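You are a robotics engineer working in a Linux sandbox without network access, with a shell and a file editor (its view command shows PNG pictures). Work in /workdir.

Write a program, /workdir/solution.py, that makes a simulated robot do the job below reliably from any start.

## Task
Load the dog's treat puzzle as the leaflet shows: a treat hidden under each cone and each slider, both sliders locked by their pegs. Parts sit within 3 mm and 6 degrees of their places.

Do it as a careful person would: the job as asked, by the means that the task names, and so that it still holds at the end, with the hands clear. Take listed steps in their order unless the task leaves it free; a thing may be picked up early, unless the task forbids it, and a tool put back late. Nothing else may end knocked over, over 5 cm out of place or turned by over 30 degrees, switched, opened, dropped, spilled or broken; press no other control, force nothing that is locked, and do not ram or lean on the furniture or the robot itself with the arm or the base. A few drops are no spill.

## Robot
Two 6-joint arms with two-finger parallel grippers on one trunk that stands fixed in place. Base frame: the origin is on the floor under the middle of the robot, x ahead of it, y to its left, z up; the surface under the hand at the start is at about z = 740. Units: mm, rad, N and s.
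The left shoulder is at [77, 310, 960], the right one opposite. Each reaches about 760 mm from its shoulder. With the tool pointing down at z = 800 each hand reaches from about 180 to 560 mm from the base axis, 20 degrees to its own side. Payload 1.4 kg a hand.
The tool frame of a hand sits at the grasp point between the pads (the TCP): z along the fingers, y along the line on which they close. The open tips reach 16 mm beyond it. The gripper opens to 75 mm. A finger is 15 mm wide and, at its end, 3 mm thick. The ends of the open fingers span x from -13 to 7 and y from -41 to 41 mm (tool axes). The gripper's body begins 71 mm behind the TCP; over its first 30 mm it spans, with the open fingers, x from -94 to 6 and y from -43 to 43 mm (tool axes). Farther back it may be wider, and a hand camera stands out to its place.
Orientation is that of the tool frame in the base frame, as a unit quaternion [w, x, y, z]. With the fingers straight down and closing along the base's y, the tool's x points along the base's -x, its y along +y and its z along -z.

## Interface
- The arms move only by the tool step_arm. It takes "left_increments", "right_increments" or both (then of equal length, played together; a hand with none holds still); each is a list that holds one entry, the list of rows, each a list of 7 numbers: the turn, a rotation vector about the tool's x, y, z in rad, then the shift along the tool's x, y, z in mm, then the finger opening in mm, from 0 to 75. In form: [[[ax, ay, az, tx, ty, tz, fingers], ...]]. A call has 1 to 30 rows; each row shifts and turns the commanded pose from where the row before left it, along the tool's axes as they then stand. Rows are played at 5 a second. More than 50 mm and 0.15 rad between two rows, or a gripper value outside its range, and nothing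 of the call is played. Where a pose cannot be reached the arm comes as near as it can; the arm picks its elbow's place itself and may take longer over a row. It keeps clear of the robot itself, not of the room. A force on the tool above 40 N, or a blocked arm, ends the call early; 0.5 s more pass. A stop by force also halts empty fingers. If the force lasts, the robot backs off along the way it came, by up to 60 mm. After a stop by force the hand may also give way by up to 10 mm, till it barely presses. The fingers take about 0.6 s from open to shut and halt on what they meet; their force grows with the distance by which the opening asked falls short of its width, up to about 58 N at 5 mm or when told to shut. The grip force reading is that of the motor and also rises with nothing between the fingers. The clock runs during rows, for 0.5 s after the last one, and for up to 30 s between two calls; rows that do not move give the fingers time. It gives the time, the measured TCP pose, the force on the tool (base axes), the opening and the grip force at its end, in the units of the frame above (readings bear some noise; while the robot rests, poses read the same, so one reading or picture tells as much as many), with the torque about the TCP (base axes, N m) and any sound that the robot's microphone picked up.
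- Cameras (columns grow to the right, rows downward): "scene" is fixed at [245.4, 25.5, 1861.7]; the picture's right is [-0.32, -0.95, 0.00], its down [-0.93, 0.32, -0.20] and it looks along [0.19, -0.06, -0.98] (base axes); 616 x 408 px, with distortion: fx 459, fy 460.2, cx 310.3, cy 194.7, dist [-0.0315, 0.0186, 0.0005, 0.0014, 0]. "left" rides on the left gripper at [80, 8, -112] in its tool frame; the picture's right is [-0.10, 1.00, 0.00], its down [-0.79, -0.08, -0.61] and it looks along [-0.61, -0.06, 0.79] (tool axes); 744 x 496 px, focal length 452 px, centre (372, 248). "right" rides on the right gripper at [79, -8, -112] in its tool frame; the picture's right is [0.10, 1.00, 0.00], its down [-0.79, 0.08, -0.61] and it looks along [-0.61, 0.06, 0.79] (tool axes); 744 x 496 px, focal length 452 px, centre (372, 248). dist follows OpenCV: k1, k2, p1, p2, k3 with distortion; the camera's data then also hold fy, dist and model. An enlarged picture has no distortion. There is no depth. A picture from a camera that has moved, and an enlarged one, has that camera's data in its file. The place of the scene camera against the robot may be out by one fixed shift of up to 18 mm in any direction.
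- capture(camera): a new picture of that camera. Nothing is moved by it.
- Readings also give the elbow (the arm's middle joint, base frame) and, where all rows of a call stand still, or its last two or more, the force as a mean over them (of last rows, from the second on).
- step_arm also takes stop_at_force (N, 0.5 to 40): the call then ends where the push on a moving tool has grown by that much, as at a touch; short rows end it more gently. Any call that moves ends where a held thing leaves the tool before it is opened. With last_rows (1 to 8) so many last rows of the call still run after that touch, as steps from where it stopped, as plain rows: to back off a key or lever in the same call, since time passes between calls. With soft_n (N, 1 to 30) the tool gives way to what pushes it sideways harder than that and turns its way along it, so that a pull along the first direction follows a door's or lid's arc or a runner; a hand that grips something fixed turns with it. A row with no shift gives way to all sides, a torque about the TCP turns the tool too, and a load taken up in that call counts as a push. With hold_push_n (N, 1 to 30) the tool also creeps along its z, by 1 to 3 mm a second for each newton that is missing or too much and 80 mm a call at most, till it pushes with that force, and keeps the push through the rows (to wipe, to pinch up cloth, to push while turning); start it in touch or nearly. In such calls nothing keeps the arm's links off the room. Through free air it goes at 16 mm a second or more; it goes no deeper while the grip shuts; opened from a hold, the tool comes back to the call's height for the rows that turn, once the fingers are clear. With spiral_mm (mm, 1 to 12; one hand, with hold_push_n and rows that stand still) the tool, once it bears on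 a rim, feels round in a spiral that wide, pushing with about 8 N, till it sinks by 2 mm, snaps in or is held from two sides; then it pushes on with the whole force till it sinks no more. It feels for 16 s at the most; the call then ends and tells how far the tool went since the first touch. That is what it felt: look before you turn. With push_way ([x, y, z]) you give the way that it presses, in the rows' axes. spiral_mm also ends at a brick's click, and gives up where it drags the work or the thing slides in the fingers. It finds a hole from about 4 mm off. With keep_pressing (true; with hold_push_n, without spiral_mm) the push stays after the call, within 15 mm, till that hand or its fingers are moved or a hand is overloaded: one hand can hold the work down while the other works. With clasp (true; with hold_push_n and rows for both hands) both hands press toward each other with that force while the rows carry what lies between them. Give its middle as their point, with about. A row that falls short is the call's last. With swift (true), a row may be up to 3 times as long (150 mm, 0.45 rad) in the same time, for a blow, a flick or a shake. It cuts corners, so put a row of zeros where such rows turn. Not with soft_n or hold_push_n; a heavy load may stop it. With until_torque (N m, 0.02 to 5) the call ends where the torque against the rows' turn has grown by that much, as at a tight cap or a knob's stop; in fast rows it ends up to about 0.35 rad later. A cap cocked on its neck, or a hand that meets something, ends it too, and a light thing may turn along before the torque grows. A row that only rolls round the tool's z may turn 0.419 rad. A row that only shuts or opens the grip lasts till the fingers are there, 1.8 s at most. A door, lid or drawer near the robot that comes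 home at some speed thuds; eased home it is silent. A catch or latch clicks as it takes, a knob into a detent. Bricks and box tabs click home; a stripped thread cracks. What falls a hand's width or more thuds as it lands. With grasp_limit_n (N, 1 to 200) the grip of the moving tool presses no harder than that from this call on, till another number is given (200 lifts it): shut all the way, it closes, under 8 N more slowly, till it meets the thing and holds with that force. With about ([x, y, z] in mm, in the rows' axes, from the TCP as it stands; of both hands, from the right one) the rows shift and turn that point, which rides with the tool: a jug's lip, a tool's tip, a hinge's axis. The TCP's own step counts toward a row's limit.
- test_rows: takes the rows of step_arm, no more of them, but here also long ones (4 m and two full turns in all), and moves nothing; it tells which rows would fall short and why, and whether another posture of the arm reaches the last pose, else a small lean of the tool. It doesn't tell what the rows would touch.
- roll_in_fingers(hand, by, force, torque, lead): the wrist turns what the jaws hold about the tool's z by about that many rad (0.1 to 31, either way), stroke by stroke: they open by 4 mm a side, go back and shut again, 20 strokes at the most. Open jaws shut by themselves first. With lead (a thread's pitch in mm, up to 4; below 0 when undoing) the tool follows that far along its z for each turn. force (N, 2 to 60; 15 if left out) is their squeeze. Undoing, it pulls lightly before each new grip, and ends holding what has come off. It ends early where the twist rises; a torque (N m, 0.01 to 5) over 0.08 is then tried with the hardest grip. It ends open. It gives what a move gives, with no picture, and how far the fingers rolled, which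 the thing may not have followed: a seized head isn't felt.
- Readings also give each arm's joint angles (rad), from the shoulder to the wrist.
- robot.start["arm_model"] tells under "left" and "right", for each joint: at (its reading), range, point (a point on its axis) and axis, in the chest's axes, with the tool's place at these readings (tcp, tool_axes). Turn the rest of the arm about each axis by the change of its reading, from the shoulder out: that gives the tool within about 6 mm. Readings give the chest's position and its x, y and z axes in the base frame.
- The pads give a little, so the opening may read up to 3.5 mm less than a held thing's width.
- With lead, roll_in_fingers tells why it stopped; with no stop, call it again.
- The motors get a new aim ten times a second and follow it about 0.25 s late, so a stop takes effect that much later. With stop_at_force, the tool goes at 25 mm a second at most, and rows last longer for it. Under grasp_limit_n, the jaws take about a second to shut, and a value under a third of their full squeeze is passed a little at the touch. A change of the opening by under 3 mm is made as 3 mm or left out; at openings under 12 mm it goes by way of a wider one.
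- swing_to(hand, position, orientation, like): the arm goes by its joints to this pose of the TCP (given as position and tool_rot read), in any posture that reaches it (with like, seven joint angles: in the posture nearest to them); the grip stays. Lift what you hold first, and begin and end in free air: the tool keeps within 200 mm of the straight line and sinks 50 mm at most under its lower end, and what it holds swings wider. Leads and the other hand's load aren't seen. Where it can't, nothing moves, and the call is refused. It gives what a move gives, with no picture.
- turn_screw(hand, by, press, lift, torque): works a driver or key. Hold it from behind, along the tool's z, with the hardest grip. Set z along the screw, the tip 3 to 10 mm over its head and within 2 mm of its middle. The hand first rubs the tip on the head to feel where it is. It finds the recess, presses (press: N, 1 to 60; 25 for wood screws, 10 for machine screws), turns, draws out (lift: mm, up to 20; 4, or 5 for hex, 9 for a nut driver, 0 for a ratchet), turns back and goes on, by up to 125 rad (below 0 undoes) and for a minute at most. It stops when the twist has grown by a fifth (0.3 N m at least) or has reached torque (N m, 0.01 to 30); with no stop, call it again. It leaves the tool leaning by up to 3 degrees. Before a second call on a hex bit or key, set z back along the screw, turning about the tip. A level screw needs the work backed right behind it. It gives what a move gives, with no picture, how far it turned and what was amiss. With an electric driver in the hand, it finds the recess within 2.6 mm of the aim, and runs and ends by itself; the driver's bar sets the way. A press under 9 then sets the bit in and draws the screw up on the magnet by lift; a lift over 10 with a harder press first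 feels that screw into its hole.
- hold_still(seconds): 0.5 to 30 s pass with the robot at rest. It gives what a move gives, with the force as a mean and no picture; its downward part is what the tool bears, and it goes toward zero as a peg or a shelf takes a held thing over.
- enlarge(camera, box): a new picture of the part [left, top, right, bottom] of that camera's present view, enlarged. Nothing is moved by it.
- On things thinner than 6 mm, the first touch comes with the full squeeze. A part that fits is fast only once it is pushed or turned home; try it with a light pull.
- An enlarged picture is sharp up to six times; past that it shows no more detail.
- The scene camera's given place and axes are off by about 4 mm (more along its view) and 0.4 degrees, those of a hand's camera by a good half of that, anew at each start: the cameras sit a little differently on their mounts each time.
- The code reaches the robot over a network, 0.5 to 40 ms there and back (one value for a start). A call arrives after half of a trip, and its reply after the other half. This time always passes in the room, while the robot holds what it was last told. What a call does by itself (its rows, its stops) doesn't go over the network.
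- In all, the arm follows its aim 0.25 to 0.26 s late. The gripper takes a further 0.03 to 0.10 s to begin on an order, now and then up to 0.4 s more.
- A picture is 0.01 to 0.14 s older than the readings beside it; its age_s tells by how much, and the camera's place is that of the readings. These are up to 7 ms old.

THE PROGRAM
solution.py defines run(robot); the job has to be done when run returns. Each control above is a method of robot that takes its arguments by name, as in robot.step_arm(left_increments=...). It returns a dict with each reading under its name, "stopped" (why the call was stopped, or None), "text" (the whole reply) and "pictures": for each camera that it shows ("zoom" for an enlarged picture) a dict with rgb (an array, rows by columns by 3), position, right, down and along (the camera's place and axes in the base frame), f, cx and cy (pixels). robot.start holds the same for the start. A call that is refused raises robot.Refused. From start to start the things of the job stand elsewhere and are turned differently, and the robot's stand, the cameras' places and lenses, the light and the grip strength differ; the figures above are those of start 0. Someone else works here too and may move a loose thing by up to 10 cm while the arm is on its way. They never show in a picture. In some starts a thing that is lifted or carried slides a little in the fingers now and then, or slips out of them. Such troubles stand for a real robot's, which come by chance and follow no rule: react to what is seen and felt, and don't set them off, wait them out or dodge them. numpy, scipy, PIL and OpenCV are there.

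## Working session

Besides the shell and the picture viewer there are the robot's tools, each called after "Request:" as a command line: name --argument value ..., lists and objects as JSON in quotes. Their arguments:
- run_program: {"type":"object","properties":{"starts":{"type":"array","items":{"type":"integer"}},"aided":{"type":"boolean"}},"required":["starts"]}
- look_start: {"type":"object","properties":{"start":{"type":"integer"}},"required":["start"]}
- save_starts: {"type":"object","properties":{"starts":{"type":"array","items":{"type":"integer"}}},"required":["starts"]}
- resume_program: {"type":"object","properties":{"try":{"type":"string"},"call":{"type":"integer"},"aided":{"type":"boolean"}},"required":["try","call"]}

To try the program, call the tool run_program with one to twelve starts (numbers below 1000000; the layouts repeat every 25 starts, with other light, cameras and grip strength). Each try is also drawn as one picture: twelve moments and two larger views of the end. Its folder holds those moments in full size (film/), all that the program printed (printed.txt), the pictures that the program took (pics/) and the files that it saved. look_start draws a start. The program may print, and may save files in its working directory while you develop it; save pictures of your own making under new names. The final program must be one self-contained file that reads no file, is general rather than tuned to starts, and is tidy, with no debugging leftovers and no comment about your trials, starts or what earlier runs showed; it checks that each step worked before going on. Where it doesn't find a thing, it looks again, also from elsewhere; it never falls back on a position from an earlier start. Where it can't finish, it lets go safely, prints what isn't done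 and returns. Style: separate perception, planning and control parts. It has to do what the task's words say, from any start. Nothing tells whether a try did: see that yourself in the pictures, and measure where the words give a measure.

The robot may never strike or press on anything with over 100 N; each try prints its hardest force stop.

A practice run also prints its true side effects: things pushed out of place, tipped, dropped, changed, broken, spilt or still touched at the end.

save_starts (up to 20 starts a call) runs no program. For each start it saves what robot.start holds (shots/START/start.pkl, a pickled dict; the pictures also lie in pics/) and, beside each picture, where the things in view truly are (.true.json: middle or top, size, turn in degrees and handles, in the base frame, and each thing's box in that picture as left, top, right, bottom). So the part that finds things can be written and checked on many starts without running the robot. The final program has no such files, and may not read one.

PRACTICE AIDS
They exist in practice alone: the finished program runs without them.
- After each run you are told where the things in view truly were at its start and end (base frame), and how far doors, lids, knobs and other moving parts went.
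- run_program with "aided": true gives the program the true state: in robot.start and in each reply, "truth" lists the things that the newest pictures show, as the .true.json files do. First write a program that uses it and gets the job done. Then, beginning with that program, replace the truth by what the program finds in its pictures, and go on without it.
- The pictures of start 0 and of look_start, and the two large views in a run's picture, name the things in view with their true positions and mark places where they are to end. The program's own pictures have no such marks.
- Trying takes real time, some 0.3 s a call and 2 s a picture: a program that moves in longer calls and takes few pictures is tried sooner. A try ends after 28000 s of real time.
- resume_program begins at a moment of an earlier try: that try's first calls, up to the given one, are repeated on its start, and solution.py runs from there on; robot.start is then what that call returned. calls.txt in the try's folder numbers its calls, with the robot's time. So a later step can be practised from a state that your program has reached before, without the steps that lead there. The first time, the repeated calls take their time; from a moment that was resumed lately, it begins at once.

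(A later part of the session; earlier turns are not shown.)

View /tmp/m.png

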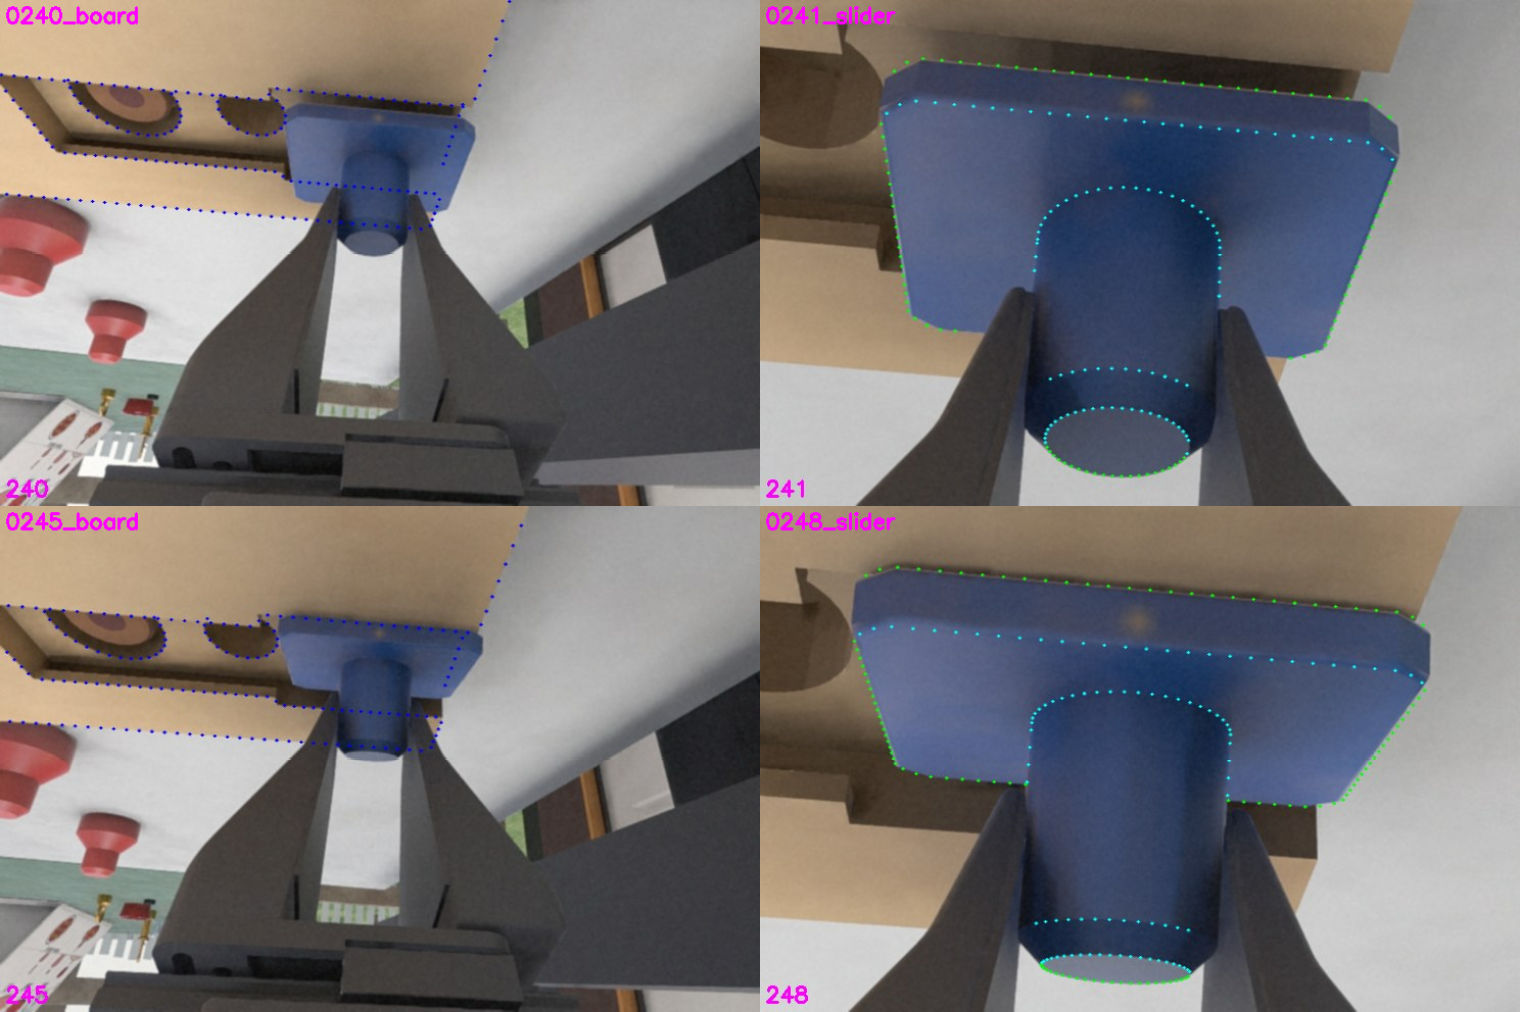

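```bash
cd /workdir/runs/059_start38; grep -n "TEXT\|SETBACK\|TRANSFER.*'slider'\|STIR\|SEAT$" log.txt | cut -d: -f2- | cut -c1-200 | head -40; n=$(grep -n "TEXT" log.txt | head -1 | cut -d: -f1); sed -n "$((n-5)),$((n+2))p" log.txt | cut -c1-170; echo; cd ../059_start47; n=$(grep -n "SETBACK" log.txt | head -1 | cut -d: -f1); sed -n "$((n-18)),$((n+3))p" log.txt | cut -c1-190
```

```text
[214] TRANSFER ('right', 'slider', array([ 597.37, -543.16,  740.  ]), 'tilt', 30, 'slider 1', np.float64(0.2))
[246] SEAT
[273] TRANSFER ('right', 'slider', array([607.09, -13.08, 740.  ]), 'tilt', 40, None, np.float64(1.64))
[302] TRANSFER ('right', 'slider', array([270.,   0., 740.]), 'tilt', -5, 'slider 2', np.float64(0.19))
[335] STIR 2
[336] SEAT
[372] STIR 2.5
[373] SEAT
[399] STIR 3.5
[406] STIR 3.5
[407] SETBACK the slider does not go in
[429] TRANSFER ('right', 'slider', array([359.08,  -5.38, 740.  ]), 'tilt', -5, 'slider 2', np.float64(0.51))
[450] SEAT
[508] SEAT
[536]   TEXT left hand out of reach, approached as far as the arm can: row 17 (row 17: the arm would meet the other arm; short by 12.0 mm and 0.017 rad)
[536] SETBACK the left arm's move ended early (left hand out of reach, approached as far as the arm can)
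[542]   TEXT left hand out of reach, approached as far as the arm can: row 20 (row 20: the arm would meet the other arm; short by 12.0 mm and 0.035 rad)
[542] SETBACK the left arm's move ended early (left hand out of reach, approached as far as the arm can)
[552]   TEXT left hand out of reach, approached as far as the arm can: row 1 (row 1: the arm would meet the other arm; short by 4.0 mm and 0.017 rad)
[552] SETBACK the left arm's move ended early (left hand out of reach, approached as far as the arm can)
[558]   TEXT left hand out of reach, approached as far as the arm can: row 23 (row 23: the arm would meet the other arm; short by 6.0 mm and 0.0 rad)
[558] SETBACK the left arm's move ended early (left hand out of reach, approached as far as the arm can)
[619] SEAT
[669] SEAT
[709] SEAT
[743] SEAT
[533]   step l n=3 t=727 {'grasp_limit_n': 20} F=[0.7 0.5 0. ] w=26.9 g=15.4 lag [ 0.28 -0.06  0.75] q [-23.  61.  64.  21. -15. -20.]
[534]   step l n=7 t=729  F=[ 0.3 -0.1 -0.5] w=26.9 g=16.2 lag [ 0.14 -0.41 -2.58] q [-23.  59.  62.  25. -15. -20.]
[535]  fit peg 135/163 [-0.22  1.14  0.07  0.01 -0.06  0.14] at [615.05  89.41 760.18]
[535]   held [25.67 -0.06 38.97] ax [-0.66  0.   -0.75] on board [-204.38 -268.73   20.18] axis [-1.32  0.39] yaw 176.1
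[535] PLACE
[536]   TEXT left hand out of reach, approached as far as the arm can: row 17 (row 17: the arm would meet the other arm; short by 12.0 mm and 0.017 rad)
[536] SETBACK the left arm's move ended early (left hand out of reach, approached as far as the arm can)
[537]   step l n=22 t=738  F=[-2.1  0.4  0.4] w=26.9 g=15.9 lag [-2.33 -0.38  1.34] q [-15.  30. 105.  36. -39. -72.]

[117]   step r n=11 t=247  F=[0.2 0.3 0.8] w=75.0 g=0.1 lag [ 2.04 -0.2  -0.31] q [ -0. -11. 117.  63.  -0.  -0.]
[118]   step l n=23 t=252  F=[-1.2  1.8  0.8] w=75.0 g=0.1 lag [ 1.81 -0.08 -0.25] q [-57.  35.  75.  54.  -2.  -1.]
[119] LOOK_AROUND left [308.91 -55.53 900.  ] [('t', 367, -261, 740), ('t', 365, -205, 740), ('t', 380, 181, 740), ('t', 460, 306, 740), ('s', 611, -256, 740), ('p', 524, -199, 740), ('c', 4
[120]   step l n=18 t=256  F=[-0.8  0.1 -0.7] w=75.0 g=0.0 lag [ 1.24  1.   -0.01] q [  0. -11. 117.  63.  -0.   0.]
[124] SURVEY board [473.62 -40.99] -178.3 [('t', 367, -260), ('t', 365, -205), ('t', 380, 181), ('t', 460, 306), ('s', 611, -256), ('p', 529, -193), ('c', 469, -276), ('c', 513, 140), ('t', 
[124] TRANSFER ('left', 'treat', array([459.76, 305.95, 740.  ]), 'tilt', 10, 'treat under cone 3', np.float64(0.18))
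[124] PICK
[125]   step l n=18 t=266  F=[ 0.9 -0.9 -0.4] w=48.1 g=0.0 lag [-0.87 -0.9  -1.48] q [ -2.  32. 101.  36.  -1.   0.]
[126]  slide [-4.92 -3.65 -5.01] 0.96
[127]  fit treat 134/175 [ 0.3   0.32  0.03 -2.17  0.09  3.09] at [452.68 302.39 738.08]
[128]   step l n=9 t=268  F=[0.  0.5 0. ] w=48.1 g=0.0 lag [-0.22 -0.19  1.12] q [ -3.  35. 104.  29.  -1.  -0.]
[129]  fit treat 129/166 [ 0.23  0.31  0.01 -1.24 -0.17 -0.1 ] at [451.44 302.22 737.99]
[130]   step l n=8 t=271  F=[-1.5  1.2 -0.1] w=48.1 g=0.1 lag [-0.77 -0.96  0.56] q [ -3.  38. 103.  27.  -2.  -1.]
[131]  fit treat 128/164 [ 0.15 -0.06 -0.04 -0.43 -0.7  -0.19] at [451.01 301.52 737.8 ]
[132]   step l n=4 t=273  F=[-0.2 -0.9 -0.2] w=48.1 g=0.0 lag [-0.22 -0.47  0.55] q [ -3.  38. 103.  27.  -2.  -1.]
[133]  fit treat 127/164 [ 0.03  0.19  0.03 -0.12  0.09  0.1 ] at [450.89 301.61 737.9 ]
[134]   step l n=3 t=276 {'grasp_limit_n': 3} F=[1.6 0.4 3.8] w=9.0 g=0.0 lag [ 0.58 -0.07  1.65] q [ -3.  38. 103.  27.  -2.  -1.]
[135]   step l n=3 t=277  F=[0.  0.1 0.5] w=47.8 g=0.1 lag [-0.02  0.13  0.95] q [ -3.  38. 103.  27.  -2.  -1.]
[135] SETBACK the treat is not in the fingers
[136]   step l n=8 t=280  F=[-0.8 -0.1 -0.5] w=47.8 g=0.1 lag [ 0.31  0.05 -1.19] q [ -3.  34. 101.  33.  -2.  -1.]
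[137]   step l n=12 t=282  F=[ 1.4 -0.7  0.8] w=47.8 g=0.1 lag [-0.36 -0.7   1.49] q [ -0. -11. 117.  63.  -1.  -1.]
[141] SURVEY board [473.63 -40.99] -178.3 [('t', 367, -261), ('t', 365, -205), ('t', 380, 181), ('t', 462, 308), ('s', 611, -256), ('p', 526, -197), ('c', 469, -276), ('c', 513, 140), ('t', 
```

```bash
cd /workdir/dev; wc -l src/*.py; cat src/70_job.py
```

```text
    34 src/00_head.py
   101 src/10_geometry.py
   330 src/20_models.py
   428 src/30_perception.py
   181 src/32_scene.py
    63 src/35_calibration.py
   542 src/40_planning.py
   131 src/50_arm.py
   400 src/60_skills.py
   244 src/70_job.py
  2454 total
# ---------------------------------------------------------------- control: the job

MOST_STEPS, MOST_SETBACKS, MOST_CORRECTIONS, MOST_SEARCHES = 100, 12, 4, 2
PATIENCE = 4
STEEP_VIEW = np.radians(45)


class Job:
    """Surveys the table and carries out one step at a time until the puzzle is loaded."""

    def __init__(self, robot):
        self.scene, self.calibration = SceneCamera(robot), Calibration()
        self.arms = [Arm(robot, hand, self.calibration) for hand in SIDE]
        self.world = World(find_table(self.past_arms(self.scene.first_view())))
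        self.planner = Planner(self.world, self.calibration)
        self.handlers = {arm.hand: Handler(arm, self.world, self.planner) for arm in self.arms}
        self.parked, self.calibrated, self.corrections, self.vain_searches = set(), set(), Counter(), 0
        self.working = self.reached_for = self.worked_at = None
        self.setbacks, self.wells_show = [], False

    def holding(self):
        return [handler for handler in self.handlers.values() if handler.holds()]

    def use(self, hand):
        self.park(but=hand)
        self.parked.discard(hand)
        self.working = self.handlers[hand]
        return self.working

    def park(self, but=None):
        """Takes the hands out of the way; one that holds a part waits low over the table."""
        for hand in sorted(set(SIDE) - self.parked - {but}):
            handler, eye = self.handlers[hand], self.scene.pose[:3, 3]
            handler.retreat()
            if handler.holds():
                handler.travel(*self.planner.waiting_poses(hand, handler.arm.pose, eye)[:12], rest=1)
            else:
                handler.travel(*self.planner.parking_poses(hand, eye), rest=1)
                self.parked.add(hand)

    def past_arms(self, view):
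        """The view, with the arms marked as covered."""
        for arm in self.arms:
            joints = self.calibration.true_joints(arm.hand, arm.pose)
            view.covered |= view.silhouette(arm_pieces(arm.hand, joints), np.eye(4))
        return view

    def look(self, points):
        return self.past_arms(self.scene.look(points))

    def survey(self):
        self.park()
        view = self.look(apply(self.world.table, grid((TABLE_NEAR, TABLE_FAR), (-570, 570), (0, 100))))
        self.locate_board(view)
        if self.worked_at and not self.holding():
            self.inspect_slots(self.look_at_board(self.worked_at))
        self.list_things(view)

    def locate_board(self, view):
        world, leaflet = self.world, find_leaflet(view)
        world.leaflet = world.leaflet if leaflet is None else leaflet
        world.mask_surroundings(view, 1)
        fit = find_board(view, world.board)
        if fit and world.board is None:
            view.pose = self.scene.pose = raised(self.scene.pose, TABLE - fit.pose[2, 3])
        world.board = levelled((fit or self.seek_board()).pose)
        self.wells_show = fit is not None and unit(view.eye - world.board[:3, 3])[2] > np.sin(STEEP_VIEW)

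    def seek_board(self):
        """Looks for the board with the free hands' cameras: where it was last seen, or mid-table, then all over."""
        middle = self.world.table @ moved((TABLE_NEAR + TABLE_FAR) / 2, 0, 0)
        likely = middle if self.world.board is None else self.world.board
        views = [(hand, pose) for hand in SIDE for pose in self.planner.board_views(hand, likely)[:3]]
        for hand, pose in itertools.chain(views, self.planner.search_views(12)):
            fit = None if self.handlers[hand].holds() else self.use(hand).look_for_board(pose)
            if fit:
                return fit
        raise Setback("the board is not to be seen")

    def look_at_board(self, slot):
        """A close view of the board; if the scene camera cannot see into the wells, a hand's view of this slot."""
        board = self.world.board
        if not self.wells_show:
            thing = Thing(slot.shape, board @ self.world.placed.get(slot, slot.home))
            hand, pose = self.planner.close_look(thing)
            return self.use(hand).look_down_on(thing, pose)
        self.park()
        view = self.look(apply(board, BOARD.block.pieces[0] * (1.08, 1.1, 1.8)))
        view.board = fit_board(view, board, [0.002, 0.002, 0.004, 1, 1, 0.1], (6, 4, 3, 2, 2)).pose
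        return view

    def inspect_slots(self, view):
        """Finds which slots hold their parts, and how; what is covered or out of sight counts as unchanged."""
        world = self.world
        for slot in sorted(SLOTS, key=lambda slot: slot.cover is not None):
            pose = view.board @ world.placed.get(slot, slot.home)
            around = apply(pose, circle(slot.shape.radius, slot.shape.height, 8))
            if slot.cover not in world.placed and not view.lookup(view.covered, view.pixels(around), True).any():
                world.placed[slot] = find_in_slot(view, slot)
                if world.placed[slot] is None:
                    del world.placed[slot]

    def list_things(self, view):
        """Lists the loose parts; where too few show, those known from before are taken to be still there."""
        world = self.world
        before, world.loose = world.loose, world.find_loose(view, SHAPES, 2)
        world.add([thing for thing in before if thing is not self.reached_for and world.missing(thing.shape)])
        world.hidden = view.lookup(view.covered, view.pixels(world.spots), True) | ~view.shows(world.spots)

    def calibrate(self, hand):
        """Calibrates an arm against the board, which has to stay put meanwhile."""
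        board = self.world.board
        self.calibration.forget(hand)
        self.use(hand).calibrate()
        self.world.platform = self.calibration.robot_pose
        self.survey()
        if length(apply(self.world.board, BOARD.outline) - apply(board, BOARD.outline)).max() < 3:
            self.calibrated.add(hand)

    def search(self):
        """Looks over the table with the hands' cameras until no part is missing."""
        self.vain_searches += 1
        for hand, pose in self.planner.search_views(12):
            self.use(hand).look_around(pose)
            if not any(map(self.world.missing, SHAPES)):
                self.vain_searches = 0
                break

    def correct(self, slot):
        self.corrections[slot] += 1
        self.worked_at = slot
        if slot.shape is TREAT:
            hand, touch = self.planner.stroking(slot)
            self.use(hand).centre_treat(slot, touch)
            if slot in self.world.askew(TREAT):
                raise Setback(f"the {slot.name} is still off the middle of its well")
        else:
            hand, grip = self.planner.sliding(slot)
            self.use(hand).reach_slider(slot, grip)
            self.use(hand).slide(slot)

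    def examine(self, thing):
        """Finds exactly how a thing lies; a treat that has fallen flat into a well is in its place."""
        well = self.world.well_under(thing)
        if well is None:
            hand, pose = self.planner.close_look(thing)
            self.use(hand).examine(thing, pose)
            return
        view = self.look_at_board(well)
        self.inspect_slots(view)
        if well in self.world.placed:
            self.world.loose.remove(thing)
            raise Setback("a treat has fallen into a well")
        thing.pose = fit_tipped(view, well).pose

    def fetch(self, shape):
        """Brings one part of this shape on its way; those that may have fallen come first."""
        for thing in [thing for thing in self.world.loose if thing.shape is shape and self.planner.doubtful(thing)]:
            self.examine(thing)
            if thing in self.world.loose and (thing.on_board or not thing.upright):
                transfer = self.planner.retrieval(thing, self.planner.free_spots(3, thing))
                if transfer:
                    return self.carry_out(transfer)
        return self.carry_out(self.planner.next_transfer(shape))

    def carry_out(self, transfer):
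        handler = self.use(transfer.hand)
        if transfer.drawn:
            handler.draw_in(transfer.thing, transfer.grip, transfer.spot)
            return
        if not handler.held:
            self.reached_for = transfer.thing
            handler.pick(transfer.thing, transfer.grip, transfer.width)
        if transfer.slot:
            self.worked_at = transfer.slot
            handler.place(transfer.slot)
        else:
            handler.set_down(transfer.spot)

    def next_step(self):
        """What is to be done next, or None."""
        for hand, handler in self.handlers.items():
            if hand not in self.calibrated:
                return partial(self.calibrate, hand)
            if handler.holds():
                opening = handler.free_opening(handler.held.shape)
                return partial(self.carry_out, self.planner.onward(hand, handler.held, opening))
        if any(map(self.world.missing, SHAPES)) and self.vain_searches < MOST_SEARCHES:
            return self.search
        for shape in SHAPES:
            for slot in self.world.askew(shape):
                if shape in (TREAT, SLIDER) and self.corrections[slot] < MOST_CORRECTIONS:
                    return partial(self.correct, slot)
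            if self.world.vacant(shape):
                return partial(self.fetch, shape)
        return None

    def step(self):
        """Looks at the scene, unless a held part has only shifted, and does one step; tells whether there was one."""
        self.working = None
        if len(self.setbacks) >= PATIENCE:
            self.empty_hands()
        if not (self.setbacks and isinstance(self.setbacks[-1], Slip) and self.holding()):
            self.survey()
        action = self.next_step()
        if action:
            action()
        return action is not None

    def empty_hands(self):
        """Puts down on bare table whatever is held."""
        self.park()
        for handler in self.holding():
            handler.let_go()
            self.setbacks = self.setbacks[-1:]

    def do(self):
        """Goes on until nothing is left to do or too many steps in a row have failed, for whatever reason."""
        for _ in range(MOST_STEPS):
            try:
                if not self.step():
                    break
                self.setbacks = []
            except Exception as setback:
                print(f"Looking again: {setback}.")
                if self.working and not isinstance(setback, Slip):
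                    self.planner.mishaps.append((self.working.hand, self.working.arm.pose))
                self.setbacks.append(setback)
                if len(self.setbacks) == MOST_SETBACKS:
                    break
        self.finish()

    def finish(self):
        """Puts down whatever is still held, clears the hands and tells what is not done."""
        for action in (self.empty_hands, self.park):
            with suppress(Setback):
                action()
        undone = [f"the {slot.name} is not in its place" for slot in SLOTS
                  if slot not in self.world.placed or length(self.world.offset(slot)) > 3]
        print("Not done: " + "; ".join(undone) + "." if undone else "The puzzle is loaded.")


def run(robot):
    Job(robot).do()
```

```bash
cd /workdir/dev; cat src/60_skills.py
```

```text
# ---------------------------------------------------------------- control: picking and placing

GENTLE, FIRM = 3, 20
MOST_GIVE = 17.0
SLIPS = np.array([moved(*GRIP_POINT + depth * CAMERA[:3, 2]) @ turned(Y, turn) @ moved(*-GRIP_POINT)
                  for depth, turn in grid((-7, 0, 7), np.radians(np.arange(-48, 49, 8)))])


class Handler:
    """Picks parts up and puts them down with one arm.

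    `held` is the part in the fingers, in the tool frame, and `board` the board's pose as this hand last saw it.
    """

    def __init__(self, arm, world, planner):
        self.arm, self.hand, self.world, self.planner = arm, arm.hand, world, planner
        self.held = self.board = None

    def travel(self, *goals, rest=4):
        """Goes to the first of these poses to which there is a clear way."""
        arm = self.arm
        points = [body_points(self.hand, arm.read("width")), tip_points(arm.read("width"))]
        if self.held:
            points.append(apply(self.held.pose, self.held.shape.corners[::3]))
        arm.follow(self.planner.route(self.hand, arm.pose, goals, np.vstack(points)), rest=rest)
        arm.resync()

    def retreat(self):
        if self.arm.pose[2, 3] < TABLE + 90:
            self.arm.rise(35)

    def fix_mount(self):
        """Finds where the camera sits on the hand, from how it sees the fingertips."""
        arm = self.arm
        for pose in self.planner.plain_views(self.hand):
            self.travel(pose)
            arm.look(self.world.bare)
            view = arm.look_closely(apply(arm.pose, tip_points(WIDE_OPEN + 10)))
            shift = fingertip_shift(view, arm.pose, arm.read("width"))
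            if shift is not None:
                arm.mount = moved(*shift) @ arm.mount
                return

    def calibrate(self):
        """Learns the arm's errors from three views of the board."""
        self.fix_mount()
        arm, wanted = self.arm, 3
        for pose in self.planner.board_views(self.hand, self.world.board):
            with suppress(Setback):
                self.travel(pose, rest=6)
                view = arm.look(self.world.bare)
                self.accept_board(search_board(view, self.world.board))
                arm.calibration.learn(self.hand, arm.joints, apply(self.board, BOARD.outline),
                                      apply(self.world.board, BOARD.outline), [2, 2, 0.7])
                wanted -= 1
            if not wanted:
                return
        raise Setback(f"the {self.hand} hand does not see the board")

    def go_to_lookout(self, pose):
        self.arm.opening = WIDE_OPEN
        self.travel(pose, rest=6)

    def look_for_board(self, pose):
        """The board's fit as it shows from this tool pose, or None."""
        self.go_to_lookout(pose)
        view = self.arm.look()
        self.world.mask_surroundings(view, 8)
        fits = (search_board(view, guess) for guess in board_guesses(view))
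        return next((fit for fit in fits if fit.matched > 120 and fit.share > 0.8), None)

    def look_around(self, pose):
        """Looks for the missing parts from this tool pose."""
        self.go_to_lookout(pose)
        self.world.add(self.world.find_loose(self.arm.look(), filter(self.world.missing, SHAPES), 8))

    def examine(self, thing, lookout):
        """Looks from this tool pose at how a thing lies, and strikes it off the list if it is not there."""
        shape, world = thing.shape, self.world
        self.board = world.board
        self.go_to_lookout(lookout)
        seen = world.find_loose(self.close_view(thing, 4), [shape], 8)
        found = min(seen, key=lambda other: length(other.middle - thing.middle), default=None)
        if found is None or length(found.middle - thing.middle) > 40:
            world.loose.remove(thing)
            return
        turn = 0.2 if found.on_board else 0.03
        thing.pose = pose = self.measure(found, [turn, turn, 0.2, 5, 5, 3 if found.on_board else 1.5])
        if not thing.on_board:
            thing.pose = levelled(pose) if found.upright else shape.grounded(pose, TABLE)

    def look_down_on(self, thing, pose):
        """An enlarged view, from this tool pose, round a thing on the board."""
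        self.go_to_lookout(pose)
        self.find_board()
        return self.close_view(thing, 4)

    def close_view(self, thing, margin=1.2):
        """An enlarged view round a thing, with the placed parts in front of it marked as covered."""
        corners = apply(thing.pose, thing.shape.corners)
        view = self.arm.look_closely(thing.middle + margin * (corners - thing.middle))
        view.board = self.board
        for slot, place in self.world.placed.items():
            other = Thing(slot.shape, self.board @ place)
            if slot.shape is not TREAT and length(other.middle - view.eye) < length(thing.middle - view.eye) - 15:
                view.covered |= grown(view.silhouette(other.shape.pieces, other.pose), 6)
        return view

    @staticmethod
    def trusted(fit, shape):
        if fit.matched < 12 or fit.share < 0.45:
            raise Setback(f"the {shape.name} is not where it should be")
        return fit.pose

    def fit(self, thing, doubt, loyalty=1.0):
        """Fits a part to an enlarged picture; the doubts are along the hand's forward, sideways and upward axes."""
        view, stiffness = self.close_view(thing), stiffness_of(doubt, bearing(self.arm.pose))
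        fit = fit_part(view, thing.shape, thing.pose, stiffness, loyalty)
        return fit if fit.share > 0.7 else best_of([fit, fit_shaded(view, thing.shape, thing.pose, stiffness)])

    def measure(self, thing, doubt):
        return self.trusted(self.fit(thing, doubt), thing.shape)

    def measure_seated(self, slot):
        """Measures where the part in a slot sits."""
        self.track_board()
        near = self.world.placed[slot]
        fit = fit_seated(self.close_view(Thing(slot.shape, self.board @ near)), slot, near)
        self.world.placed[slot] = inverse(self.board) @ self.trusted(fit, slot.shape)

    def find_board(self):
        self.accept_board(refind_board(self.arm.look(), self.world.board))

    def track_board(self):
        view = self.arm.look()
        fit = fit_board(view, self.board, [0.004] * 3 + [1.5] * 3, (8, 6, 4, 3, 2, 2))
        self.accept_board(fit if fit.share > 0.8 else best_of([fit, refind_board(view, self.world.board)]))

    def accept_board(self, fit):
        if fit.matched < 30 or fit.share < 0.5:
            raise Setback("the board is not where it should be")
        self.board = fit.pose

    def approach(self, thing, grip, width):
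        """Servos the open fingers round a thing, and returns it as the hand's camera sees it."""
        arm, shape = self.arm, thing.shape
        arm.opening, self.board = pick_opening(thing, width), self.world.board
        self.travel(look_pose(thing.pose @ grip), rest=8)
        view = arm.look()
        slid = slide_onto(view, shape, thing.pose, part_mask(view, shape))
        if slid.share < (0.3 if thing.on_board else 0.5):
            raise Setback(f"the {shape.name} is not where it should be")
        seen, turn = Thing(shape, slid.pose), 0.04 if thing.on_board else 0.012
        seen.pose = self.measure(seen, [turn, turn, 0.1, 6, 6, 4])
        arm.move(seen.pose @ grip @ moved(0, 0, -LOOK_BACK / 2), rest=4)
        arm.resync()
        seen.pose = self.measure(seen, [turn, turn, 0.05, 3, 3, 3])
        for _ in range(4):
            arm.move(arm.within_reach(seen.pose @ grip), stride=5, rest=2)
            seen.pose = self.measure(seen, [turn, turn, 0.05, 2, 2, 2])
            miss = (arm.within_reach(seen.pose @ grip) - arm.pose)[:3, 3]
            if length(miss) < 1.6 and abs(miss[2]) < (0.7 if shape is TREAT else 1.6):
                break
        return seen

    def pick(self, thing, grip, width):
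        self.close_on(self.approach(thing, grip, width), width, GENTLE if thing.shape is TREAT else FIRM)
        self.world.loose.remove(thing)
        self.arm.rise(25)
        self.check_held(sideways=1.5)

    def draw_in(self, thing, grip, spot):
        """Pinches a far part and takes it to the spot just over the table, without turning the hand."""
        self.approach(thing, grip, thing.shape.width)
        arm, start, opening = self.arm, self.arm.pose, self.arm.opening
        end = moved(*(spot - thing.pose)[:3, 3]) @ start
        try:
            arm.set_opening(0, grasp_limit_n=GENTLE)
            for goal in (raised(start, 20), raised(end, 20), raised(end, 1)):
                if arm.read("width") < 5:
                    raise Setback(f"the {thing.shape.name} is not in the fingers")
                arm.move(goal, stride=5, rest=2)
            thing.pose = spot
        finally:
            arm.set_opening(opening)
            arm.move(look_pose(arm.pose), stride=5)

    def close_on(self, thing, width, force):
        """Shuts the fingers on a thing, and opens them again if they do not stop at this width."""
        arm, opening = self.arm, self.arm.opening
        arm.set_opening(0, grasp_limit_n=force)
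        if not -4.5 < arm.read("width") - width < 2.5:
            arm.set_opening(opening)
            raise Setback(f"the {thing.shape.name} is not in the fingers")
        self.held = Thing(thing.shape, between_fingers(thing.shape, inverse(arm.pose) @ thing.pose))

    def holds(self):
        """Whether a part is in the fingers; one that has gone is forgotten."""
        if self.arm.read("width") < 5:
            self.held = None
        return self.held is not None

    def hidden_by_board(self, thing):
        """Whether the board hides too much of a thing for the camera to measure it."""
        to_board = inverse(self.board)
        eye = (to_board @ self.arm.pose @ self.arm.mount)[:3, 3]
        return BOARD.shown(apply(to_board @ thing.pose, thing.shape.corners), eye).mean() < 0.5

    def check_held(self, sideways=0.3):
        """Measures how the part sits in the fingers, and seeks it all round if it does not show where it was."""
        name = self.held.shape.name
        if not self.holds():
            raise Setback(f"the {name} has slipped out of the fingers")
        shape, tool, doubt = self.held.shape, self.arm.pose, [0.015, 0.04, 0.05, 2, sideways, 2]
        squeezed = tool @ squeeze(shape, self.arm.read("width"))
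        before = Thing(shape, squeezed @ self.held.pose)
        if self.hidden_by_board(before):
            return
        fit = self.fit(before, doubt, loyalty=1.05)
        if fit.share < 0.75:
            view = self.close_view(before, 2)
            sought = search_part(view, shape, squeezed @ SLIPS @ self.held.pose,
                                 stiffness_of([0.015, 0.15, 0.05, 8, 1, 8], bearing(tool)))
            again = self.fit(Thing(shape, sought.pose), doubt)
            if again.share * colour_match(view, shape, again) > (fit.share + 0.08) * colour_match(view, shape, fit):
                fit = again
        change = change_between(before.pose, self.trusted(fit, shape))
        self.held.pose = inverse(tool) @ nudged(tool @ self.held.pose, change)
        if length(change[:3]) > 0.1 or length(change[3:]) > 5:
            raise Slip(f"the {shape.name} has shifted in the fingers")

    def tool_for(self, place, height=0.0):
        """The tool pose that brings the held part this high over a place on the board."""
        return self.board @ raised(place, height) @ inverse(self.held.pose)

    def on_board(self):
        return inverse(self.board) @ self.arm.pose @ self.held.pose

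    def miss(self, place):
        """How far the held part is from a place, along the board's axes."""
        return (self.on_board() - place)[:3, 3]

    def align(self, place, tolerance):
        """Servos the held part to a place above the board."""
        for _ in range(6):
            self.arm.move(self.tool_for(place), stride=5, rest=2)
            self.arm.resync()
            self.track_board()
            self.check_held()
            if np.all(np.abs(self.miss(place)) < tolerance):
                break

    def place(self, slot):
        shape = slot.shape
        grips = turned(Z, spins(shape)) @ inverse(self.held.pose)
        spin = self.planner.best_spin(self.planner.slot_costs(self.hand, slot, grips), shape)
        entry = slot.entry @ spin
        self.board = self.world.board
        self.travel(self.tool_for(entry, 85 - entry[2, 3]), rest=6)
        self.find_board()
        self.check_held()
        self.align(raised(entry, BOARD.TOP + 7 - entry[2, 3]), (2, 2, 3))
        if shape is TREAT:
            self.align(raised(entry, drop_height(entry @ inverse(self.held.pose))), (0.9, 0.9, 0.8))
        else:
            self.insert(entry, slot.rim - entry[2, 3])
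        self.world.placed[slot] = entry
        if shape is SLIDER:
            self.held = None
            self.arm.set_opening(SLIDER.width + 6)
            self.slide(slot)
        else:
            self.release(shape)

    def insert(self, place, depth):
        """Lowers the held part past the rim, which is this far above its place; where it catches, it is moved round."""
        tolerance = (1.5, 0.6, 2) if self.held.shape is SLIDER else (0.8, 0.8, 2)
        for radius in (2, 2.5, 3.5, 3.5):
            self.align(raised(place, depth + 3), tolerance)
            self.arm.move(self.tool_for(place, depth - 6), stride=1.5, rest=1)
            if self.miss(place)[2] > depth - 3.8:
                self.arm.stir(radius)
            if self.miss(place)[2] < depth - 2.5 and self.seat(place, depth):
                return
        raise Setback(f"the {self.held.shape.name} does not go in")

    def seat(self, place, depth):
        """Presses the held part straight down from where it is; tells whether it went in."""
        for press in (1.5, 4.5):
            self.arm.move(raised(self.arm.pose, -self.miss(place)[2] - press), stride=1.5, rest=1)
            self.track_board()
            self.check_held()
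            if not 2 < self.miss(place)[2] < depth - 4:
                break
        return self.miss(place)[2] < depth - 7

    def slide(self, slot):
        """Takes the slider between the fingers lightly and slides it under the lips, up to the channel's end."""
        arm, placed = self.arm, self.world.placed
        self.measure_seated(slot)
        outward, home = np.sign(slot.home[0, 3]), slot.home @ turned(Z, np.pi * (placed[slot][0, 0] < 0))
        try:
            self.close_on(Thing(SLIDER, self.board @ placed[slot]), SLIDER.width, GENTLE)
            for _ in range(6):
                left = self.world.offset(slot)[0] * outward
                goal = left - 24 if left > 22 else -7
                arm.move(self.tool_for(moved(outward * goal, 0, 0) @ home, -1.5), stride=3, rest=2)
                self.track_board()
                placed[slot] = moved(outward * max(self.miss(home)[0] * outward, 0), 0, 0) @ home
                if goal < 0:
                    break
            arm.relax()
        finally:
            self.release(SLIDER)

    def reach_slider(self, slot, grip):
        """Brings the open fingers round the knob of a slider that sits in its channel."""
        arm, placed = self.arm, self.world.placed
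        arm.opening = SLIDER.width + 14
        self.travel(self.world.board @ moved(*placed[slot][:3, 3] + 50 * UP) @ grip, rest=6)
        self.find_board()
        for height in (22, 0):
            self.measure_seated(slot)
            arm.move(self.board @ moved(*placed[slot][:3, 3] + height * UP) @ grip, stride=5, rest=2)

    def centre_treat(self, slot, touch):
        """Strokes a treat towards the middle of its well with the shut fingertips, which carry it part of their way."""
        arm, world = self.arm, self.world
        top = slot.home[:3, 3] + TREAT.height * UP
        arm.opening = 0.0
        self.travel(world.board @ moved(*top + 60 * UP) @ touch, rest=6)
        self.find_board()
        carry, press, look_height = 0.4, 1.5, 8 + 70 * max(np.pi - lean(touch) - 0.3, 0)
        for _ in range(6):
            offset = np.append(world.offset(slot), 0)
            stroke = -unit(offset) * min(length(offset) / carry, 14)
            start = top + offset - stroke / 2
            arm.move(self.board @ moved(*start + 5 * UP) @ touch, stride=6, rest=2)
            arm.resync()
            self.track_board()
            arm.move(self.board @ moved(*start - press * UP) @ touch, stride=1.5, rest=1)
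            self.drag(inverse(touch), start + stroke)
            arm.rise(look_height, stride=4, rest=2)
            self.measure_seated(slot)
            if length(world.offset(slot)) < AIMED_FIT - 0.6:
                break
            carry = np.clip((world.offset(slot) - offset[:2]) @ stroke[:2] / (stroke @ stroke), 0.05, 1)
            press += 0.6 * (carry < 0.06)
        arm.rise(25)

    def drag(self, contact, goal):
        """Draws a point of the tool that rests on something to a place over the board, making up for the arm's give."""
        def way_left():
            self.track_board()
            return (goal - (inverse(self.board) @ self.arm.pose @ contact)[:3, 3]) * (1, 1, 0)

        left, give = way_left(), np.zeros(3)
        for _ in range(6):
            step = unit(left) * min(length(left), MOST_GIVE - length(give))
            if step @ unit(left) < 1:
                break
            self.arm.sweep(self.board[:3, :3] @ step)
            expected, left = left - step, way_left()
            give += left - expected
        self.arm.sweep(self.board[:3, :3] @ -give)

    def free_opening(self, shape):
        """An opening at which the fingers are clear of the part between them."""
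        slack = TREAT_SLACK if shape is TREAT else RELEASE_SLACK
        return min(max(shape.width, self.arm.read("width")) + slack, WIDE_OPEN)

    def release(self, shape):
        self.held = None
        self.arm.set_opening(self.free_opening(shape))
        self.arm.rise(28, stride=5)

    def set_down(self, spot):
        shape = self.held.shape
        self.board = self.world.board
        self.travel(raised(self.landing(spot), 25))
        self.check_held()
        self.arm.move(raised(self.landing(spot), -2), stride=3, rest=2)
        self.release(shape)
        self.world.loose.append(Thing(shape, spot))

    def landing(self, spot):
        cost, tool = self.planner.landing(self.hand, self.held, self.free_opening(self.held.shape), spot)
        if not np.isfinite(cost):
            raise Setback(f"the {self.held.shape.name} cannot be put down as it is held")
        return tool

    def let_go(self):
        """Lowers the held part, as it is held, onto the table below and opens the fingers."""
        arm, shape = self.arm, self.held.shape
        points = np.vstack([apply(self.held.pose, shape.corners), body_points(self.hand, WIDE_OPEN),
                            tip_points(arm.read("width"))])
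        arm.move(raised(arm.pose, TABLE + 1 - apply(arm.pose, points)[:, 2].min()), stride=4, rest=2)
        self.release(shape)
```

```bash
cd /workdir/dev; cat src/50_arm.py; cat src/00_head.py
```

```text
# ---------------------------------------------------------------- control: one arm

class Arm:
    """Moves one arm to true poses and looks through its camera."""

    def __init__(self, robot, hand, calibration):
        self.robot, self.hand, self.calibration = robot, hand, calibration
        self.reply = robot.start
        self.command = self.reading
        self.opening = WIDE_OPEN
        self.picture = robot.start["pictures"][hand]
        self.mount = inverse(self.reading) @ camera_pose(self.picture)
        self.whites = []

    def read(self, name):
        return self.reply[f"{self.hand}_{name}"]

    @property
    def reading(self):
        pose = moved(*self.read("position"))
        pose[:3, :3] = Rotation.from_quat(np.roll(self.read("tool_rot"), -1)).as_matrix()
        return pose

    @property
    def joints(self):
        return joint_angles(self.hand, self.reading)

    @property
    def pose(self):
        return self.calibration.true_pose(self.hand, self.joints)

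    def play(self, commands, **options):
        """Plays one row for each commanded pose."""
        for first in range(0, len(commands), 30):
            rows = []
            for command in commands[first:first + 30]:
                step = inverse(self.command) @ command
                row = [*Rotation.from_matrix(step[:3, :3]).as_rotvec(), *step[:3, 3], self.opening]
                rows.append([float(value) for value in row])
                self.command = command
            try:
                self.reply = self.robot.step_arm(**{f"{self.hand}_increments": [rows]}, **options)
                trouble = self.reply["stopped"] or next((name for name in self.reply if "out of reach" in name), None)
            except self.robot.Refused as refusal:
                trouble = str(refusal)
            if trouble:
                self.command = self.reading
                raise Setback(f"the {self.hand} arm's move ended early ({trouble})")

    def resync(self):
        """In free air: takes up half of the drift between the supposed command and the reading."""
        self.command = nudged(self.command, change_between(self.command, self.reading) / 2)

    def relax(self):
        """Takes the command back to where the tool has come to rest."""
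        self.play(list(straight(self.command, self.reading, 4)[1:]))

    def sweep(self, shift):
        """Shifts the command slowly from where it is, so that a push against something is kept."""
        self.play(list(straight(self.command, moved(*shift) @ self.command, int(length(shift)) + 2)[1:]))

    def stir(self, radius):
        """Takes the command slowly round a level circle and back, keeping the push."""
        ring = circle(radius, 0, 16)
        shifts = np.vstack([ring[0] / 2, ring, ring[0], ring[0] / 2, np.zeros((2, 3))])
        self.play(list(moved(*shifts.T) @ self.command))

    def wait(self, rows=2, **options):
        self.play([self.command] * rows, **options)

    def set_opening(self, opening, **options):
        self.opening = float(opening)
        self.wait(3, **options)

    def follow(self, path, stride=25.0, rest=0, **options):
        """Goes along a path of joint readings, more slowly where the elbow is nearly straight."""
        poses = tool_pose(self.hand, path)
        stretch = 1 / np.sin(np.maximum(path[:, 2] - ELBOW_KINK, 0.1) / 2)
        turns = Rotation.from_matrix(np.swapaxes(poses[1:, :3, :3], 1, 2) @ poses[:-1, :3, :3]).magnitude()
        effort = np.max([length(np.diff(poses[:, :3, 3], axis=0)) / stride, turns / 0.09,
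                         np.abs(np.diff(path, axis=0)).max(1) / 0.11, np.abs(np.diff(stretch)) / 0.15], 0)
        effort = np.concatenate([[0], np.cumsum(effort + 1e-9)])
        count = int(effort[-1]) + 1
        marks = np.append(np.arange(0.5, count), [count] * (1 + rest)) * effort[-1] / count
        rows = np.stack([np.interp(marks, effort, column) for column in path.T], 1)
        self.play(list(tool_pose(self.hand, rows)), **options)

    def move(self, goal, stride=10.0, rest=1, **options):
        """Goes straight to a true pose."""
        if not self.reaches(goal):
            raise Setback(f"the {self.hand} arm does not reach there")
        self.follow(self.calibration.read_joints(self.hand, straight(self.pose, goal)), stride, rest, **options)

    def reaches(self, goal):
        joints = self.calibration.read_joints(self.hand, np.array([self.pose, goal]))
        here, there = self.calibration.room(self.hand, joints)
        return np.all(there > np.minimum(LAST_ROOM, here - 0.01))

    def within_reach(self, goal):
        """The goal, or a pose a few millimetres short of it along the fingers if the arm reaches no farther."""
        return next(filter(self.reaches, goal @ moved(0, 0, -np.arange(5))), goal)

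    def rise(self, height, stride=6.0, rest=1):
        """Goes up; where the arm cannot go straight up, it gives way to the side as little as it has to."""
        shifts = np.vstack([circle(0, height, 1)] + [circle(share * height, height, 12) for share in (0.2, 0.5, 1)])
        goals = moved(*shifts.T) @ self.pose
        self.move(next(filter(self.reaches, goals), goals[0]), stride, rest)

    def view(self, picture):
        pose = self.pose @ self.mount
        view = View(picture, pose, np.median(self.whites, 0) if self.whites else np.ones(3))
        opening = self.read("width")
        fingers = [np.vstack([finger_corners(opening, side, depth) for depth in (0, 70)]) for side in (1, -1)]
        body = grid([-94, 8], [-70, 70], [-52, -70])
        view.covered = grown(view.silhouette(fingers + [body], self.pose), int(view.focal / 110))
        return view

    def look(self, bare=None):
        """A new view; given a test for spots of bare table, the white balance is learnt from it."""
        picture = self.robot.capture(camera=self.hand)["pictures"][self.hand]
        white = table_white(picture, self.pose @ self.mount, bare) if bare else None
        if white is not None:
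            self.whites.append(white)
        return self.view(picture)

    def look_closely(self, points):
        """An enlarged view that holds these points."""
        lens = Lens(self.picture, self.pose @ self.mount)
        return self.view(enlarged(self.robot, self.hand, lens, points))


"""Loads the treat puzzle in the leaflet's order: treats, sliders, pegs, cones.

The file has five parts: geometry, models, perception, planning and control.
Lengths are in mm, angles in rad, and poses are 4 x 4 matrices.
"""
import copy
import itertools
from collections import Counter
from contextlib import suppress
from dataclasses import dataclass
from functools import partial

import cv2
import numpy as np
from scipy.ndimage import binary_fill_holes
from scipy.optimize import least_squares, linear_sum_assignment
from scipy.spatial import ConvexHull
from scipy.spatial.transform import Rotation

TABLE = 740.0
TABLE_NEAR, TABLE_FAR, TABLE_HALF_WIDTH = 130.0, 840.0, 590.0
SIDE = {"left": 1, "right": -1}
X, Y, Z = 0, 1, 2
UP = np.array([0.0, 0.0, 1.0])


class Setback(Exception):
    """A step did not go as planned; the scene has to be looked at again."""


class Slip(Setback):
    """The held part has shifted in the fingers, and its new pose is known."""
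```

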